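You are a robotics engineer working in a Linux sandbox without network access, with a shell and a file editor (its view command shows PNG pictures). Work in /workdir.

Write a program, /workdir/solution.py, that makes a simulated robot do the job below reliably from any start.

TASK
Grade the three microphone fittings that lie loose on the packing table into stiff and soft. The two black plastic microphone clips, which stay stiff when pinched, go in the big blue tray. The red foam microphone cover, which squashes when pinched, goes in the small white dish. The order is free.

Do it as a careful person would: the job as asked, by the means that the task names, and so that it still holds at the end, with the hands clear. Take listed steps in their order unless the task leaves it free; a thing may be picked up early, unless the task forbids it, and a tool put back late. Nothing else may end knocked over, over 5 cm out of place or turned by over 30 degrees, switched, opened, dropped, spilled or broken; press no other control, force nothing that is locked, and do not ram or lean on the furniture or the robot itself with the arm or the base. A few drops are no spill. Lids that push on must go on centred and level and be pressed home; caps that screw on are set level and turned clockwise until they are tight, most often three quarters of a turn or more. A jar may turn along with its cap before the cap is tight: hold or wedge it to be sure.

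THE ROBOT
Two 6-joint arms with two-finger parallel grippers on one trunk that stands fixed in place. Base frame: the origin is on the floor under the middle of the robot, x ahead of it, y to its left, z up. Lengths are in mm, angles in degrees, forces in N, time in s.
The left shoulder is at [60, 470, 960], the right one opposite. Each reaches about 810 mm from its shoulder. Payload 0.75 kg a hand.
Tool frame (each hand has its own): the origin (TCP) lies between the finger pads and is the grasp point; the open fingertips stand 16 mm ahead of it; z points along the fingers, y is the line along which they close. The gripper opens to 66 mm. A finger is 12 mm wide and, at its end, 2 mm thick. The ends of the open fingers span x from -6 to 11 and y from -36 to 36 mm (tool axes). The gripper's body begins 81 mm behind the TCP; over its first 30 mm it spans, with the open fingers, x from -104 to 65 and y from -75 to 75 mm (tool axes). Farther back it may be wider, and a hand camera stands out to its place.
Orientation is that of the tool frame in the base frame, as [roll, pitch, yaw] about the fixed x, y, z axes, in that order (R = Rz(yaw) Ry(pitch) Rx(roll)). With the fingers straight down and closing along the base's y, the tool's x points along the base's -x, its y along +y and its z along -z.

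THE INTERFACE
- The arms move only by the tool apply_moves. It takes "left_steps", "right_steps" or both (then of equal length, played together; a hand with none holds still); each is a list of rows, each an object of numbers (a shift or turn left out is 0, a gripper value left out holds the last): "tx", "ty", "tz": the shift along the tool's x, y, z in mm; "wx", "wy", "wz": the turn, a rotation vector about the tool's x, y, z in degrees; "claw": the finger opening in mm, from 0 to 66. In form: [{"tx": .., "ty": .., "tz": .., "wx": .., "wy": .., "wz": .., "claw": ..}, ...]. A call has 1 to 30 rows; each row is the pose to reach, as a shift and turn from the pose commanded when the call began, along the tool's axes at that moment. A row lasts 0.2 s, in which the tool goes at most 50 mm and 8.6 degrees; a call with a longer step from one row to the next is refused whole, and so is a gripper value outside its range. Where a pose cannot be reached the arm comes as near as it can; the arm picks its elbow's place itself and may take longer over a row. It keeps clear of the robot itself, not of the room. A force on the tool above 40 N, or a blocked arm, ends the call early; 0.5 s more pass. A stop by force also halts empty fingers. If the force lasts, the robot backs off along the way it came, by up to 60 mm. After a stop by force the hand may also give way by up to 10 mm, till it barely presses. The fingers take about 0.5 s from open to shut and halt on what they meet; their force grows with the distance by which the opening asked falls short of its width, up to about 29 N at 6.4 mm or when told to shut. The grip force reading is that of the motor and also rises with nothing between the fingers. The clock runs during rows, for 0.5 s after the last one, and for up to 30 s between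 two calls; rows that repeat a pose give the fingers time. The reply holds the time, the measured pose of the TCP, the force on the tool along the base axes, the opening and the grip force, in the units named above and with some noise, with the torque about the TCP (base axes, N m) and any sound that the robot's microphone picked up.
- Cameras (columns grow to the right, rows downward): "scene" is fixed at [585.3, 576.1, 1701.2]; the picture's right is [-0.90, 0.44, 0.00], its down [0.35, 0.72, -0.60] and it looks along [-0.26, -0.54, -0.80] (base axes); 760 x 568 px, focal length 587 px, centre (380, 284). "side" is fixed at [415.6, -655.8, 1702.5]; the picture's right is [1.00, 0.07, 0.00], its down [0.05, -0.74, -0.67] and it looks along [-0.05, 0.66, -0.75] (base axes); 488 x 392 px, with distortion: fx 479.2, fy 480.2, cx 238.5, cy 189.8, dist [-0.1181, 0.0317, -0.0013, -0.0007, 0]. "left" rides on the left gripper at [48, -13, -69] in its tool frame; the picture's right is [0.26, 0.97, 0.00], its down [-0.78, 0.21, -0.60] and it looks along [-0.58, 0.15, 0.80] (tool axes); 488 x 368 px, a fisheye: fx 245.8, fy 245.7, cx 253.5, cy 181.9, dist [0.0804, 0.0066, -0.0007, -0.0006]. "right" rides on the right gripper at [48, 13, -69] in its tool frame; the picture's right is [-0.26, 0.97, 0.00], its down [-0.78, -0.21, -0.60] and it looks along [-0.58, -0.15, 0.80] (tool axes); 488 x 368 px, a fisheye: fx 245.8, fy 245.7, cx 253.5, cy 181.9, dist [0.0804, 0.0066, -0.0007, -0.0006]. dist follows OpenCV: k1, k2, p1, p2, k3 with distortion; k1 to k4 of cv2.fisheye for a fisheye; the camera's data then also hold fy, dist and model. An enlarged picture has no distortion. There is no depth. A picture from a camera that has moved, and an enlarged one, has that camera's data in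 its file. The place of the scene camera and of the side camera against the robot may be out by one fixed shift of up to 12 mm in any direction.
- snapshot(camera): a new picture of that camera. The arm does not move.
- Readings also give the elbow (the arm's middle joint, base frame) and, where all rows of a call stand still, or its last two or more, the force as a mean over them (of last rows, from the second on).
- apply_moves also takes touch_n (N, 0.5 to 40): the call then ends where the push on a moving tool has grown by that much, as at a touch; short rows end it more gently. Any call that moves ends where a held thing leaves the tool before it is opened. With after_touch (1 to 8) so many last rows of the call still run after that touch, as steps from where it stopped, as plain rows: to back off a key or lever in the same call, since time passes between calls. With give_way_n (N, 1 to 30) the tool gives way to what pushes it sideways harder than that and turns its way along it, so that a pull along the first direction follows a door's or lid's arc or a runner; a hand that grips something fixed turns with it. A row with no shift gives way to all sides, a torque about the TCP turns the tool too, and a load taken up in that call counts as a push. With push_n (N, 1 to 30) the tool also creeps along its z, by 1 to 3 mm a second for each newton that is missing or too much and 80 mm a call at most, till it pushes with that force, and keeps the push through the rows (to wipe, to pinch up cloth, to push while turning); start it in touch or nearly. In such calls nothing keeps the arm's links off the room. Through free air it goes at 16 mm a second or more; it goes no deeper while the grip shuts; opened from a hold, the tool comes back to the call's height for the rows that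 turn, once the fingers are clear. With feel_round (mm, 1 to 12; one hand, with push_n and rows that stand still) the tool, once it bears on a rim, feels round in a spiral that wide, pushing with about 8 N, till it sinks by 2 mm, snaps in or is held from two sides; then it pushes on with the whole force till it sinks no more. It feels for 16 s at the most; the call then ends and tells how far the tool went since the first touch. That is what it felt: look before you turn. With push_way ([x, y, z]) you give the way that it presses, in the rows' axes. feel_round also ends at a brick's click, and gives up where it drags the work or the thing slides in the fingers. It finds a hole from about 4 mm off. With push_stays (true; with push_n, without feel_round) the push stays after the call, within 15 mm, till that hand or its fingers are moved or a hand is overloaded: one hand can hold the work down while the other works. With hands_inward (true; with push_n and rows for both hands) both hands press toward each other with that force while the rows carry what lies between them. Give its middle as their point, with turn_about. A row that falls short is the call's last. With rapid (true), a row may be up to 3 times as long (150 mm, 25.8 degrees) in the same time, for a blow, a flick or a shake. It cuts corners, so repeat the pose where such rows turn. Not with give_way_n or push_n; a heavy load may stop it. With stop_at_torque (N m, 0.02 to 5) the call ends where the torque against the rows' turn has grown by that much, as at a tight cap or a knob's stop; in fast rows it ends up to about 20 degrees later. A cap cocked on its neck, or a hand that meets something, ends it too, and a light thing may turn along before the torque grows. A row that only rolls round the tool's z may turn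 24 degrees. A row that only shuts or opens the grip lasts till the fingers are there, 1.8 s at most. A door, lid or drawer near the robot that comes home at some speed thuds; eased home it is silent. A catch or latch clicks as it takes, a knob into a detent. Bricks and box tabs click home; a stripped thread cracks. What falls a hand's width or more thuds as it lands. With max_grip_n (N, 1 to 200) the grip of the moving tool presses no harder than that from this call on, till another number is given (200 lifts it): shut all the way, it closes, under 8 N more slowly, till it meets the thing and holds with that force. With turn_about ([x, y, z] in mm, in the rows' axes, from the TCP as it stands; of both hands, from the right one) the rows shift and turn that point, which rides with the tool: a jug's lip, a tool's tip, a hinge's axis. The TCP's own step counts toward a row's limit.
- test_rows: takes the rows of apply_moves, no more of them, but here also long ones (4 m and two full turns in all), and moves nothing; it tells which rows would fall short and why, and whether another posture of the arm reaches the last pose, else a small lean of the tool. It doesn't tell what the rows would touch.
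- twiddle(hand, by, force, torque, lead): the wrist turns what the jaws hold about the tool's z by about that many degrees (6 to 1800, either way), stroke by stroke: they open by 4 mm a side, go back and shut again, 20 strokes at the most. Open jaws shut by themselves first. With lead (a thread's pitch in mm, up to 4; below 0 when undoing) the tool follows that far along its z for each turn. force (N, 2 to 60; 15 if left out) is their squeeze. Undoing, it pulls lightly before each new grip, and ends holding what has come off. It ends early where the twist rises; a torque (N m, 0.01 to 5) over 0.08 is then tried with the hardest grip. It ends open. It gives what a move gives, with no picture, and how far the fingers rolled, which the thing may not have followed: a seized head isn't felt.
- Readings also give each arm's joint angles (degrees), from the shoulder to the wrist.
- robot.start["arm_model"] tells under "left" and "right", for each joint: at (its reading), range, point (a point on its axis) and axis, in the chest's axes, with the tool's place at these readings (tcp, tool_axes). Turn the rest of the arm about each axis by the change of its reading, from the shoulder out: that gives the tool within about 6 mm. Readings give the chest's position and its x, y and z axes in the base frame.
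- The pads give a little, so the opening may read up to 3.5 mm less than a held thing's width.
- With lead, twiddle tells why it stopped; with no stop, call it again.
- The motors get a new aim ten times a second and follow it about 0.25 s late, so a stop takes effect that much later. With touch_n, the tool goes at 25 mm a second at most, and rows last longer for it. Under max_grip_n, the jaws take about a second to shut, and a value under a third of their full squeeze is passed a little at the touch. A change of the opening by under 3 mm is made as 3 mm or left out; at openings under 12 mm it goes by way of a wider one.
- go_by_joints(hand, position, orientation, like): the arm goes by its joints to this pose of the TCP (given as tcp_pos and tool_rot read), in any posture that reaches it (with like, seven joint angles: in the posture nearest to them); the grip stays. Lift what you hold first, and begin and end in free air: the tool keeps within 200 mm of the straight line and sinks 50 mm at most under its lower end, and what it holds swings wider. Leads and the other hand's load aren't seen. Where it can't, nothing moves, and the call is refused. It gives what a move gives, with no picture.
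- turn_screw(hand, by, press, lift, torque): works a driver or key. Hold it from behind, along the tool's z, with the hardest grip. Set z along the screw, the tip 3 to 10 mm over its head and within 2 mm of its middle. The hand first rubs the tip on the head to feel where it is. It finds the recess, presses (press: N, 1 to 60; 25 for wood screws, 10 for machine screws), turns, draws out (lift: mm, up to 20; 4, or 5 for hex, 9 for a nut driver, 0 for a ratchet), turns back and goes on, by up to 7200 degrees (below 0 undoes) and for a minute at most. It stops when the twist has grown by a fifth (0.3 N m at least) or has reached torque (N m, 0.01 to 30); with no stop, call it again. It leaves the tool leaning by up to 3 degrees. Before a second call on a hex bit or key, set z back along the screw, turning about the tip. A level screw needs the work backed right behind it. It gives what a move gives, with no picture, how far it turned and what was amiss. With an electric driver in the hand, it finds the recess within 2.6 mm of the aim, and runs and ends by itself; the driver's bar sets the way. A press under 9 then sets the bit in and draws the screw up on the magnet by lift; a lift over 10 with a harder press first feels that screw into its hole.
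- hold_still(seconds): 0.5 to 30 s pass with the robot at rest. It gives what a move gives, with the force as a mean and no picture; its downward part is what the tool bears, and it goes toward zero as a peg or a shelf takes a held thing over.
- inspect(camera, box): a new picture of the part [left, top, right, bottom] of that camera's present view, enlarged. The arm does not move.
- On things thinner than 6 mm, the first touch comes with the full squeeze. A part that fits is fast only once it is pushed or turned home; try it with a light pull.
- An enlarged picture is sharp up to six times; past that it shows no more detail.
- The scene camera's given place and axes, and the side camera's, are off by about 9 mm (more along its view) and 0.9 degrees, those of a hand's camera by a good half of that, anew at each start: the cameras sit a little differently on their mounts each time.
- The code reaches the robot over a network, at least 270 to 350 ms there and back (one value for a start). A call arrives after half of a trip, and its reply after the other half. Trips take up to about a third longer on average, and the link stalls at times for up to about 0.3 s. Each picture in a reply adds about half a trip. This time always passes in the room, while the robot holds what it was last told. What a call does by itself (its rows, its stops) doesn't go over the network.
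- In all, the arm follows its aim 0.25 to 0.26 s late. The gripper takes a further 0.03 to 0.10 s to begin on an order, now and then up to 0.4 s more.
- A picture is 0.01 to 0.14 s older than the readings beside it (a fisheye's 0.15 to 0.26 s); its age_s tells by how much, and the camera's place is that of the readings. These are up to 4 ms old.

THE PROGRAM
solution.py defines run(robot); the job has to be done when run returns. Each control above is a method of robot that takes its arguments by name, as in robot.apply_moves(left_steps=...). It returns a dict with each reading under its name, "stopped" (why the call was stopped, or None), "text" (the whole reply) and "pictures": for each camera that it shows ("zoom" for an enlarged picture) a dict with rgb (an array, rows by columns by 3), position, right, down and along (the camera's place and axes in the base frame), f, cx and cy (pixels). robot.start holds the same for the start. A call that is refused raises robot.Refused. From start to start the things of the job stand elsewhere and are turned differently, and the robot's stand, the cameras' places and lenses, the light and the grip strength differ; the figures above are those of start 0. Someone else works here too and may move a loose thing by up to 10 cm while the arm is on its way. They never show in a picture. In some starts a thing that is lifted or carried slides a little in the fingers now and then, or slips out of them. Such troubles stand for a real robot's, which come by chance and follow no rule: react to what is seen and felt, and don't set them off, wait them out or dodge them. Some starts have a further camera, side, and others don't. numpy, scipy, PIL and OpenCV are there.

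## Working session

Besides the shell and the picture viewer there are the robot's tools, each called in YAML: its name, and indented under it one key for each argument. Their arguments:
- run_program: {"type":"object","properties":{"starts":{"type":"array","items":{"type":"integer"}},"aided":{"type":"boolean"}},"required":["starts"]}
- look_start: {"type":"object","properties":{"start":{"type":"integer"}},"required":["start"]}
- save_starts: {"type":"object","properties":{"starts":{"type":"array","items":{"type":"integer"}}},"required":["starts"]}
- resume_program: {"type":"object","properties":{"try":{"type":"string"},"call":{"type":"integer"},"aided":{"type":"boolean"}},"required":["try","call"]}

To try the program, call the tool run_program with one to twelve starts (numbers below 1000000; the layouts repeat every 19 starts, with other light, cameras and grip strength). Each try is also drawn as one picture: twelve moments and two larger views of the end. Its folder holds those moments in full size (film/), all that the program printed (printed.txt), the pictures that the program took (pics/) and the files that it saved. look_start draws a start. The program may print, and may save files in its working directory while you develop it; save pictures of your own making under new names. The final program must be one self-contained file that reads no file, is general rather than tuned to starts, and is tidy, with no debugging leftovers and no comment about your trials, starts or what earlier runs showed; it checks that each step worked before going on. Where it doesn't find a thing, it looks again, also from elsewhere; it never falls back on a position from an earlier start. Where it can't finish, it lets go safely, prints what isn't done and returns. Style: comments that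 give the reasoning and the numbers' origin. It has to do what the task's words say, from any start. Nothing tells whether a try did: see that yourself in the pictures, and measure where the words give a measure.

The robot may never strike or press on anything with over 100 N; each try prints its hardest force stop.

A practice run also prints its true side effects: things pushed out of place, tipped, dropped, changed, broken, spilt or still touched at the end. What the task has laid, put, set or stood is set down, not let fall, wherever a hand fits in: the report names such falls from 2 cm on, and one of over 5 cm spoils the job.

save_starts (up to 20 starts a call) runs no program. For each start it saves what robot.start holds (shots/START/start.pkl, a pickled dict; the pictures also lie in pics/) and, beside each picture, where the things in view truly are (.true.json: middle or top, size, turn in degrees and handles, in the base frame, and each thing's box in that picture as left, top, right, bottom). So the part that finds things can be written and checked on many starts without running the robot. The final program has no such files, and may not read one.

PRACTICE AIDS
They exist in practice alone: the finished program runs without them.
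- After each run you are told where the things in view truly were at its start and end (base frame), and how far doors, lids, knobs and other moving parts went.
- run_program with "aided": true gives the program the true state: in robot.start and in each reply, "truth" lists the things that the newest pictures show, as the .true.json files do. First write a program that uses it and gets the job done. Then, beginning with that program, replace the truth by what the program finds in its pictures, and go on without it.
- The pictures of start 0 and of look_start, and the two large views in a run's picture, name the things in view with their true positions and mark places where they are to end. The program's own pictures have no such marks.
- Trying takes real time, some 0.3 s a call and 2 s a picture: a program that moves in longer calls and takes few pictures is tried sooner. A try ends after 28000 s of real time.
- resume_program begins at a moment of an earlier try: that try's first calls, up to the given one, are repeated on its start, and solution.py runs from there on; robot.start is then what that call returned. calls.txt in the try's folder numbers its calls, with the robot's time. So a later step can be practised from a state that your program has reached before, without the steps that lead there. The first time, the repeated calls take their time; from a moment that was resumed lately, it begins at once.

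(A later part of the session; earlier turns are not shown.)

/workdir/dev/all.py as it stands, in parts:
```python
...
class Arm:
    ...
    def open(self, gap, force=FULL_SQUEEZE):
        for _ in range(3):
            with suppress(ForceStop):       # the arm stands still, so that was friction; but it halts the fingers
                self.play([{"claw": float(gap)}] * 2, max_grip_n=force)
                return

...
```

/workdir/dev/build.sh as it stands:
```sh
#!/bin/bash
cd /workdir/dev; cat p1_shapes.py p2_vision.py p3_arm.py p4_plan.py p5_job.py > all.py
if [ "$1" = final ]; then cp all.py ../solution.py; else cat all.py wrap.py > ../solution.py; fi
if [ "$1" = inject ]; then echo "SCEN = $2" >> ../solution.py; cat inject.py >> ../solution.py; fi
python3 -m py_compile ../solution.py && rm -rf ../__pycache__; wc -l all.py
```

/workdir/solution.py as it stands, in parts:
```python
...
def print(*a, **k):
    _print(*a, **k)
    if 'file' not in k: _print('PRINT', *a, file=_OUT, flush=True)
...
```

```bash
cd /workdir/dev; cat p5_job.py; cat wrap.py
```

```text
# ---------------------------------------------------------------- the job

WANTED = ((FOAM, 1), (CLIP, 2))     # the tall cover goes first, which clears the way for the clips
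PARKED = Pose(np.array([280.0, -430.0, 1130.0]), DOWNWARD)      # right hand, in front of its shoulder
ASIDE = Pose(np.array([300.0, 520.0, 1130.0]), DOWNWARD)        # left hand, out of the fixed cameras' way
TRAVEL_HEIGHT = TABLE + 130         # 70 for the cover, 17 for the fingertips, and 30 that the arm may sag
OVERVIEW, CLOSE_VIEW = 300.0, 200.0     # from the camera; the whole tray or the whole dish just fits the picture
FAR_LOOK, NEAR_LOOK = 90.0, 40.0    # back from a grasp; at the nearer the fingertips are just over the thing
MOVED_BY = 130.0                    # someone may move a thing by 10 cm
FOAM_GRIP = 8.0                     # flattens the cover to 6..12 mm, which the gap still tells from nothing
LOOSE_GRIP = 3.0                    # bears a fitting's weight, but lets it turn between the pads
EMPTY = 2.5                         # shut on nothing, the gap reads under 1 mm
ROUNDS, SEARCHES = 24, 4            # without mishaps the job takes 5 rounds, one of them a search


class Job:
    def __init__(self, robot):
        self.robot, self.arm = robot, Arm(robot, "left")
        self.mount, self.open_hand_pictures = None, [robot.start["pictures"]["left"]]
        self.tray = self.dish = None
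        self.fittings = []          # those on the table or in their homes, as last seen by the hand
        self.grasp = None           # while something is held

    # ---- what is known

    def known(self, kind):
        return [thing for thing in self.fittings if thing.kind is kind]

    def home_of(self, kind):
        return self.tray if kind is CLIP else self.dish

    def is_home(self, thing):
        """Its middle is so far inside the walls that it cannot be lying on one: by about its smallest half width."""
        home = self.home_of(thing.kind)
        return home is not None and home.inside_by(thing.middle) > (10 if thing.kind is CLIP else 30)

    def count_home(self, kind):
        return sum(map(self.is_home, self.known(kind)))

    def loose(self):
        """The fittings that can be taken in hand now."""
        return [thing for kind, _ in WANTED if self.home_of(kind)
                for thing in self.known(kind) if not self.is_home(thing)]

    def all_found(self):
        return all(self.home_of(kind) and len(self.known(kind)) == count for kind, count in WANTED)

    def others(self, *but):
        return [thing for thing in (self.tray, self.dish, *self.fittings) if thing and thing not in but]

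    # ---- looking

    def picture(self, camera):
        return self.robot.snapshot(camera=camera)["pictures"][camera]

    def hand_view(self):
        picture = self.picture("left")
        if self.mount is None:
            self.open_hand_pictures.append(picture)
            self.mount = calibrate_mount(self.open_hand_pictures)
            if self.mount is None:
                raise Mishap("the fingers were not made out in the hand's picture")
        view = HandView(picture, self.mount)
        view.hide(finger_parts(self.arm.gap()), 3)
        if self.grasp:
            view.hide([self.grasp.load], 15)            # with room for it to have slid
        view.in_base_frame(self.arm.error)
        return view

    def look(self, expected=()):
        """Update all that the hand's camera shows well from here, and return the fittings among it.

        Things that are expected here are looked for where they were, and forgotten unless they are seen again.
        """
        view = self.hand_view()
        self.fittings = [thing for thing in self.fittings if thing not in expected]
        self.update_tray(view, self.tray in expected)
        self.update_dish(view, self.dish in expected)
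        return [thing for kind, count in WANTED
                for thing in self.update_fittings(view, kind, count, [old for old in expected if old.kind is kind])]

    def update_tray(self, view, expected):
        """The hand's error changes with the arm's posture, so the tray is measured anew only from close by."""
        old = self.tray
        if old and not expected and (view.shows(old) < 0.15 or old.inside_by(view.reading.tcp) < -130):
            return
        for guess in filter(None, (old, find_tray(view, old))):
            tray, error = measure(view, guess, self.arm.error, DOUBT_BY_TRAY)
            if tray.score > 0.75 and view.shows(tray) > (0.15 if old else 0.5):     # good fits score 0.83 and more
                if old:             # what lies in it goes with it
                    shift = (tray.middle - old.middle)[:2]
                    self.fittings = [thing.moved(*shift) if old.inside_by(thing.middle) > 0 else thing
                                     for thing in self.fittings]
                self.tray, self.arm.error = tray, error
                view.in_base_frame(error)
                return
        view.in_base_frame(self.arm.error)
        if expected:
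            self.tray = None

    def update_dish(self, view, expected):
        """From above the dish is measured by its mouth. From the side the foot of its wall passes for the rim, up
        to 2 cm off, so such a view is taken only if there is nothing better or it tells of a move."""
        old = self.dish
        bound_for_it = self.grasp and self.grasp.thing.kind is FOAM     # the cover then hides a side of it
        if old and not expected and not bound_for_it and view.shows(old) < 0.4:
            return
        if old and view.slant(old) < 25:
            for shift in product((0, -25, 25), repeat=2):       # a fit draws in the outline from about 15 mm
                dish, _ = measure(view, old.moved(*shift), self.arm.error, DOUBT_BY_FITTING)
                if dish.score > 0.92 and view.shows(dish) > 0.25:       # with a side misplaced it scores less
                    self.dish = dish
                    return
        dish = find_dish(view, old, 0.15 if bound_for_it else 0)
        least_score, least_share = (0.2, 0.2) if bound_for_it else (0.35, 0.5)
        if dish and dish.score > least_score and view.shows(dish) > least_share and view.slant(dish) < 45:
            if old is None or expected or dish.apart(old) > 35 or view.slant(dish) < 15:
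                self.dish = dish
        elif expected:
            self.dish = None

    def update_fittings(self, view, kind, count, expected):
        def credible(thing):        # in plain view a fitting scores over 0.62; less will do where one is expected
            return (thing.score > 0.62 and view.shows(thing) > 0.7 and view.slant(thing) < 55
                    and (within_reach(thing.middle) or self.is_home(thing))
                    or any(old.apart(thing) < 25 for old in expected))

        before = self.known(kind)
        seen = list(filter(credible, find_fittings(view, kind, self.arm.error, expected + before)))[:count]
        for thing in seen:
            old = min(before, key=thing.apart, default=None)
            if old and (thing.apart(old) < 35 or len(self.known(kind)) == count):
                before.remove(old)
                if thing.apart(old) < 35 and norm(thing.middle - view.eye) > 1.2 * OVERVIEW:
                    continue        # from so far off it is placed no better than before
                self.fittings.remove(old)
            self.fittings.append(thing)
        nearest = min(seen, key=lambda thing: norm(thing.middle - view.eye), default=None)
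        if nearest and norm(nearest.middle - view.eye) < 1.1 * CLOSE_VIEW:      # its size then tells the height
            self.arm.error = measure(view, nearest, self.arm.error, DOUBT_BY_FITTING)[1]
            view.in_base_frame(self.arm.error)
        return seen

    def look_over(self, point, expected=(), distance=OVERVIEW):
        self.travel(vantage(self.arm, point, distance), distance / 12)
        self.look(expected)

    def search(self, thorough):
        """Get hints from the fixed cameras and follow them up with the hand; if thorough, go over the whole table."""
        self.travel(ASIDE, 20)
        views = [View(self.picture(name)) for name in ("scene", "side") if name in self.robot.start["pictures"]]
        self.fittings = []
        for self.tray in filter(None, [self.tray, *best_first(find_tray(view) for view in views)]):
            self.look_over(near_part(self.tray), [self.tray])
            if self.tray:
                break
        for self.dish in filter(None, [self.dish, *best_first(find_dish(view) for view in views)]):
            self.look_over(self.dish.middle, [self.dish])
            if self.dish:
                break
        hints = distinct([thing for view in views for kind, _ in WANTED for thing in find_fittings(view, kind)],
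                         lambda a, b: a.apart(b) < 50)
        spots = [hint.middle for hint in hints if all(hint.apart(thing) > 50 for thing in self.fittings)]
        if thorough:                # each look covers about 20 cm of the table
            spots += list(box((370, 540), (420, 240, 60, -100), [TABLE]))
        for spot in spots:
            if not self.all_found() and within_reach(spot):
                self.look_over(spot)

    def check_home(self, kind):
        """Look into the tray or dish, and forget what was thought to be in it but is not seen there."""
        home = self.home_of(kind)
        expected = [thing for thing in self.fittings if home.inside_by(thing.middle) > 0]
        self.look_over(np.mean([thing.middle for thing in expected] or [near_part(home)], axis=0), expected)

    # ---- moving

    def travel(self, goal, within):
        """Go to a pose; unless it is close by, over everything on the table."""
        here = self.arm.pose()
        if norm(goal.tcp - here.tcp) > 75 or angle_between(goal.axes, here.axes) > 20:
            self.arm.rise(TRAVEL_HEIGHT, BRISK, 15)
            if goal.tcp[2] < TRAVEL_HEIGHT - 15:
                self.arm.go(self.arm.in_reach(raised(goal, TRAVEL_HEIGHT)), BRISK, 15)
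        self.arm.go(self.arm.in_reach(goal), BRISK, within)

    def approach(self, thing):
        """Close in on a thing, looking on the way, until it lies still right ahead of the fingers."""
        standoff = FAR_LOOK
        grasp = self.choose_grasp(thing)
        for _ in range(7):
            self.travel(backed(grasp.pose, standoff), 10)
            if standoff == NEAR_LOOK and abs(self.arm.gap() - grasp.gap) > 3:
                self.arm.open(grasp.gap)
            seen = [new for new in self.look([thing]) if new.kind is thing.kind and new in self.loose()]
            new = min(seen, key=thing.apart, default=None)
            if new is None or new.apart(thing) > MOVED_BY:
                raise Mishap(f"the {thing.kind.name} is no longer where it was")
            thing, planned, grasp = new, grasp.pose, self.choose_grasp(new)
            change = difference(grasp.pose, planned)
            if change < 8 and standoff == NEAR_LOOK:
                return grasp
            standoff = NEAR_LOOK if change < 20 else FAR_LOOK
        raise Mishap(f"the {thing.kind.name} does not lie still")

    def choose_grasp(self, thing):
        spot = near_part(self.home_of(thing.kind))
        grasp = plan_grasp(self.arm, thing, self.others(thing), self.arm.lean_needed(Pose(spot, upright(spot))))
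        if grasp is None:
            self.fittings.remove(thing)     # it may have been misjudged, so it is looked for anew
            raise Mishap(f"the fingers cannot get at the {thing.kind.name}")
        return grasp

    def pick(self, thing):
        grasp = self.approach(thing)
        self.arm.go(grasp.pose, SLOW, 5, tries=4)       # the joints stick and slip by about 5 mm
        miss = self.arm.pose().tcp - grasp.pose.tcp
        if miss[2] > 7 or norm(miss[:2]) > 7:
            raise Mishap(f"the fingers did not get round the {thing.kind.name}")
        try:
            self.pinch(grasp)
        except Mishap:
            self.arm.open(grasp.gap)
            raise
        self.fittings.remove(grasp.thing)
        self.grasp = grasp

    def pinch(self, grasp):
        """Shut the fingers, which also grades the thing: a clip keeps its width, the cover loses over a third."""
        kind, width = grasp.thing.kind, grasp.thing.rest.width
        self.arm.shut(grip_for(kind))
        gap = self.arm.gap()
        if not (abs(gap - width) < 8 if kind is CLIP else EMPTY < gap < width * 2 / 3):
            raise Mishap(f"the pinch on the {kind.name} ended at {gap:.0f} mm")
        print(f"The {kind.name}, {width} mm wide, pinches to {gap:.0f} mm: {'stiff' if kind is CLIP else 'soft'}.")

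    def check_hold(self):
        if self.arm.gap() < EMPTY:
            name, self.grasp = self.grasp.thing.kind.name, None
            raise Mishap(f"the {name} is not in the fingers")

    def choose_release(self):
        kind = self.grasp.thing.kind
        home = self.home_of(kind)
        release = plan_release(self.arm, self.grasp, home, self.others(home))
        if release and kind is CLIP and not self.count_home(CLIP):
            # The easiest place is left for the second clip, so that the gripper need not reach over the first.
            release = plan_release(self.arm, self.grasp, home, self.others(home) + [release.thing]) or release
        if release is None:
            self.put_back()
            raise Mishap(f"the hand cannot reach into the {home.kind.name}")
        return release

    def carry(self, goal):
        """Bring the load over a pose, just high enough to clear all near its way even if it swivels in the pads."""
        way = np.linspace(self.arm.pose().tcp, goal.tcp, 30) * [1, 1, 0]
        top = max([thing.points()[:, 2].max() for thing in self.others()
                   if thing.distance(way + thing.middle * UP).min() < 70], default=TABLE)
        height = top + 10 + PAD[2] + norm((self.grasp.load - PAD)[:, ::2]).max()
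        self.arm.rise(height, CARRYING, 8)
        self.check_hold()
        self.arm.go(self.arm.in_reach(raised(goal, height)), CARRYING, 12)
        self.check_hold()

    def follow_home(self):
        """See whether the load's home is still there. If it does not show, look from higher up and from beside."""
        kind = self.grasp.thing.kind
        home = self.home_of(kind)
        self.look()
        for aside in (0, -150, 150):        # the load hides the picture's middle
            if self.home_of(kind) is home:
                self.look_over(near_part(home) + [0, aside, 0])

    def place(self):
        """Carry the load to its home, follow that if it has been moved, set the load down and look at the result."""
        release = self.choose_release()
        self.carry(release.pose)
        for _ in range(3):
            self.follow_home()
            planned, release = release, self.choose_release()
            self.carry(release.pose)
            if difference(release.pose, planned.pose) < 20:
                break
        self.set_down(release)
        self.check_home(release.thing.kind)

    def put_back(self):
        self.carry(self.grasp.pose)
        self.set_down(Release(self.grasp.pose, self.grasp.thing))

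    def set_down(self, release):
        """Lower the load until it rests, let go and lift the fingers off it.

        The force reading is too rough to tell the touch, but the arm is soft (0.35 N a mm): the load is sent
        4 mm into the floor, which presses it on gently.
        """
        tcp, axes = release.pose
        pressed = Pose(tcp - 4 * UP, axes)
        near = self.arm.go(self.arm.in_reach(Pose(tcp + 30 * UP, axes)), CARRYING, 8, tries=4)
        if near and not self.arm.go(pressed, SLOW, 8, tries=1):
            # It may have slid or swivelled and touch early. In a loose grip the floor rights it.
            self.arm.shut(LOOSE_GRIP)
            self.arm.go(pressed, SLOW, 8, tries=2)
        self.check_hold()
        if self.arm.pose().tcp[2] > tcp[2] + 15:
            raise Mishap(f"something is in the way of the {release.thing.kind.name}")
        grasp = self.grasp
        self.let_go()
        self.lift_off()
        if grasp.thing.kind is FOAM and self.cover_sticks():
            self.grasp = grasp
            raise Mishap("the foam cover sticks in the open fingers")
        self.fittings.append(release.thing)

    def cover_sticks(self):
        """The cover is as wide as the fingers open; if it tips as it springs back, it wedges between them."""
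        view = HandView(self.picture("left"), self.mount)
        between = view.project(box((0, 10), (-20, 0, 20), (-8, 0)))
        return np.median(sample(redness(view.rgb), between)) > 0.3

    def let_go(self):
        self.arm.open(self.grasp.release_gap)
        if self.arm.gap() < self.grasp.release_gap - LET_GO:
            raise Mishap("the fingers did not open")
        self.grasp = None

    def lift_off(self):
        self.arm.rise(min(self.arm.pose().tcp[2] + 60, TRAVEL_HEIGHT), CARRYING, 12)
        self.arm.open(FULL_GAP)

    # ---- the whole

    def recover(self):
        """After a mishap: feel whether the load is still there; if not, free the hand and look at the place."""
        if self.grasp:
            self.arm.shut(grip_for(self.grasp.thing.kind))
            if self.arm.gap() > EMPTY:
                return
            self.grasp = None
        spot = np.r_[self.arm.pose().tcp[:2], TABLE]
        self.lift_off()
        self.look_over(spot)

    def work(self):
        searches = mishaps = 0
        troubled = False
        for _ in range(ROUNDS):
            try:
                if troubled:
                    self.recover()
                    troubled = False
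                if self.grasp:
                    self.place()
                elif self.loose():
                    self.take_next(mishaps)
                    self.place()
                elif self.all_found():
                    self.check_home(FOAM)
                    if self.all_found() and not self.loose():
                        return
                elif searches < SEARCHES:
                    searches += 1
                    self.search(thorough=searches > 1)
                else:
                    return
            except Mishap as mishap:
                print(f"Trying again, as {mishap}.")
                mishaps, troubled = mishaps + 1, True

    def take_next(self, mishaps):
        """Pick up the next loose fitting. Every third mishap shifts the order, so that one cannot block the rest."""
        if self.loose()[0].kind is FOAM:
            # The cover will hide the small dish, so that is measured first, from nearly where the hand will be.
            self.look_over(self.dish.middle, distance=CLOSE_VIEW)
        loose = self.loose()
        if not loose:
            raise Mishap("no loose fitting is in sight")
        self.pick(loose[mishaps // 3 % len(loose)])

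    def finish(self):
        """Leave nothing in the hand, take it out of the way and tell how things stand."""
        if self.grasp:
            with suppress(Mishap):
                self.put_back()
        try:
            if self.grasp:          # not even that worked: down to the table's height or to what is under it
                here = self.arm.pose()
                self.arm.go(Pose(np.r_[here.tcp[:2], self.grasp.pose.tcp[2]], here.axes), SLOW, 8, tries=2)
                self.let_go()
            self.travel(ASIDE, 30)
        except Mishap as mishap:
            print(f"The hand is not drawn back, as {mishap}.")
        for (kind, count), home in zip(WANTED, (DISH, TRAY)):
            there = self.count_home(kind)
            print(f"{'Done' if there == count else 'Not done'}: {there} of {count} {kind.name}(s) in the {home.name}.")


def grip_for(kind):
    return FULL_SQUEEZE if kind is CLIP else FOAM_GRIP


def best_first(things):
    return sorted(filter(None, things), key=lambda thing: -thing.score)


def run(robot):
    try:
        Arm(robot, "right").go(PARKED, BRISK, 30)
    except Mishap as mishap:
        print(f"The right hand is not parked, as {mishap}.")
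    job = Job(robot)
    job.work()
    job.finish()


# ======== development logging (not part of the final program)
import pickle as _pk, time as _tm, traceback as _tb
_OUT = open("out.txt", "w"); _LOG = []
def _P(*a): print(*a, file=_OUT, flush=True)
def _d(t): return None if t is None else (t.kind.name, [r is t.rest for r in t.kind.rests].index(True), round(float(t.middle[0]), 1), round(float(t.middle[1]), 1), round(float(wrap(t.yaw))), round(float(t.score), 2))
_S = dict(call=0, truth=None, pic=None, view=None, n=0)
def _hook(cls, name, after=None, before=None):
    f = getattr(cls, name)
    def g(self, *a, **k):
        if before: before(self, *a, **k)
        r = f(self, *a, **k)
        if after: after(self, r, *a, **k)
        return r
    setattr(cls, name, g)
def _play(self, rows, **o):
    _S['call'] += 1
    self.reply = r = self.robot.apply_moves(**{self.side + "_steps": rows}, **o)
    if r["stopped"] or 'claw' in rows[0] or 'sound' in r['text'].lower():
        _P('   call', _S['call'], r['text'][-300:] if r['stopped'] and 'force' not in r['stopped'] else '', (rows[-1], o) if 'claw' in rows[0] else '', 'gap', self.gap(), 'F', r[self.side + '_gripper_force'], 'STOP ' + r['stopped'] if r['stopped'] else '', {k: v for k, v in r.items() if 'sound' in k})
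    self.check_reply()
Arm.play = _play
_hook(Arm, 'glide', lambda s, r, goal, step: _P('   glide', _S['call'], np.round(to_numbers(goal)).astype(int), 'D %.0f' % s.stretch(goal), 'miss', np.round(s.pose().tcp - goal.tcp, 1), '%.1fdeg' % norm(turn_vector(s.pose().axes @ goal.axes.T)), 'F %.0f' % norm(np.array(s.reply[s.side + '_wrist_force'])), 'gap', s.gap(), 'q6 %.0f' % s.reply[s.side + '_joint angles'][6], 't', s.reply['time_s']))
def _picture(self, camera):
    _S['call'] += 1
    r = self.robot.snapshot(camera=camera); _S['truth'] = r.get('truth'); _S['pic'] = r["pictures"][camera]
    return _S['pic']
Job.picture = _picture
def _hv(s, v):
    _S['view'] = v
    _LOG.append(dict(pic=_S['pic'], mount=s.mount, error=s.arm.error, gap=s.arm.gap(), load=s.grasp and s.grasp.load, known=[_d(t) for t in (s.tray, s.dish, *s.fittings)], truth=_S['truth']))
_hook(Job, 'hand_view', _hv)
_ff = find_fittings
def find_fittings(view, kind, error=None, expected=()):
    r = _ff(view, kind, error, expected)
    if r: _P('     found', [_d(t)[1:] + (round(view.shows(t), 2), round(view.slant(t))) for t in r], kind.name)
    return r
def _look(s, seen, *a):
    v = _S['view']; im = (255 * (v.rgb / 255) ** .75).astype(np.uint8)
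    im[(v.clear < .5)] += np.uint8([25, 0, 0]) * (im[(v.clear < .5)][:, :1] < 220)
    for t in filter(None, (s.tray, s.dish, *s.fittings)):
        for q in v.project(outline(t.parts(), v.eye, 3)[0]): cv2.circle(im, tuple(np.round(q).astype(int)), 0, (0, 255, 0) if t in seen else (255, 0, 255), -1)
    cv2.putText(im, str(_S['n']), (4, 360), 0, .7, (255, 255, 0), 2); cv2.imwrite('look%02d.png' % _S['n'], im[:, :, ::-1])
    _P('LOOK', _S['n'], 'call', _S['call'], 'err', np.round(s.arm.error, 1), _d(s.tray) and _d(s.tray)[2:] + (round(v.shows(s.tray), 2),), _d(s.dish) and _d(s.dish)[2:], [_d(t) for t in s.fittings]); _S['n'] += 1
    if _S['truth']: _P('     truth', [(t['name'][:4], t['centre'], t.get('yaw'), t.get('tilt')) for t in _S['truth'] if 'centre' in t and any(w in t['name'] for w in ('clip', 'foam', 'tray', 'dish'))])
_hook(Job, 'look', _look)
_hook(Job, 'choose_grasp', lambda s, g, t: _P('  grasp', np.round(to_numbers(g.pose)).astype(int), 'roll %.0f' % turn_vector(g.square.T @ g.pose.axes)[0], 'twist %.0f' % (to_numbers(g.pose)[5] - azimuth(g.pose.tcp)), 'room %.0f' % room_left(g.pose.tcp + gripper_points(g.gap) @ g.pose.axes.T, s.others(t))))
_hook(Job, 'choose_release', lambda s, r: _P('  release', np.round(to_numbers(r.pose)).astype(int), _d(r.thing), 'tilt %.0f' % np.degrees(np.arccos(min(1, (r.pose.axes @ s.grasp.square.T)[2, 2]))), 'room %.0f' % s.home_of(r.thing.kind).wall_distance(r.pose.tcp + gripper_points(s.grasp.release_gap) @ r.pose.axes.T).min()))
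for _n in ('search', 'pick', 'place', 'set_down', 'recover', 'check_home', 'put_back', 'finish'):
    _hook(Job, _n, None, lambda s, *a, _n=_n, **k: _P('==', _n, 'call', _S['call']))
_print = print
def print(*a, **k):
    _print(*a, **k)
    if 'file' not in k: _print('PRINT', *a, file=_OUT, flush=True)
_run = run
def run(robot):
    t0 = _tm.process_time()
    try: _run(robot)
    except Exception: _P(_tb.format_exc()); raise
    finally:
        _P('cpu', round(_tm.process_time() - t0)); _pk.dump(_LOG, open('looks.pkl', 'wb'))
```

```bash
cd /workdir/dev; python3 - <<'E'
s=open('p5_job.py').read()
s=s.replace("(0.15 if old else 0.5):     # good fits score 0.83 and more","(0.15 if old else 0.5):     # a misfit misses a whole side")
open('p5_job.py','w').write(s)
E
./build.sh; awk 'length>120' all.py; tail -5 ../solution.py; python3 -c "
for s in (1000,1001,1002,1003,1004,1005,1006,1007,1008,1009,1010,1011): print(s,s%19)"
```

```text
1237 all.py
    t0 = _tm.process_time()
    try: _run(robot)
    except Exception: _P(_tb.format_exc()); raise
    finally:
        _P('cpu', round(_tm.process_time() - t0)); _pk.dump(_LOG, open('looks.pkl', 'wb'))
1000 12
1001 13
1002 14
1003 15
1004 16
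1005 17
1006 18
1007 0
1008 1
1009 2
1010 3
1011 4
```

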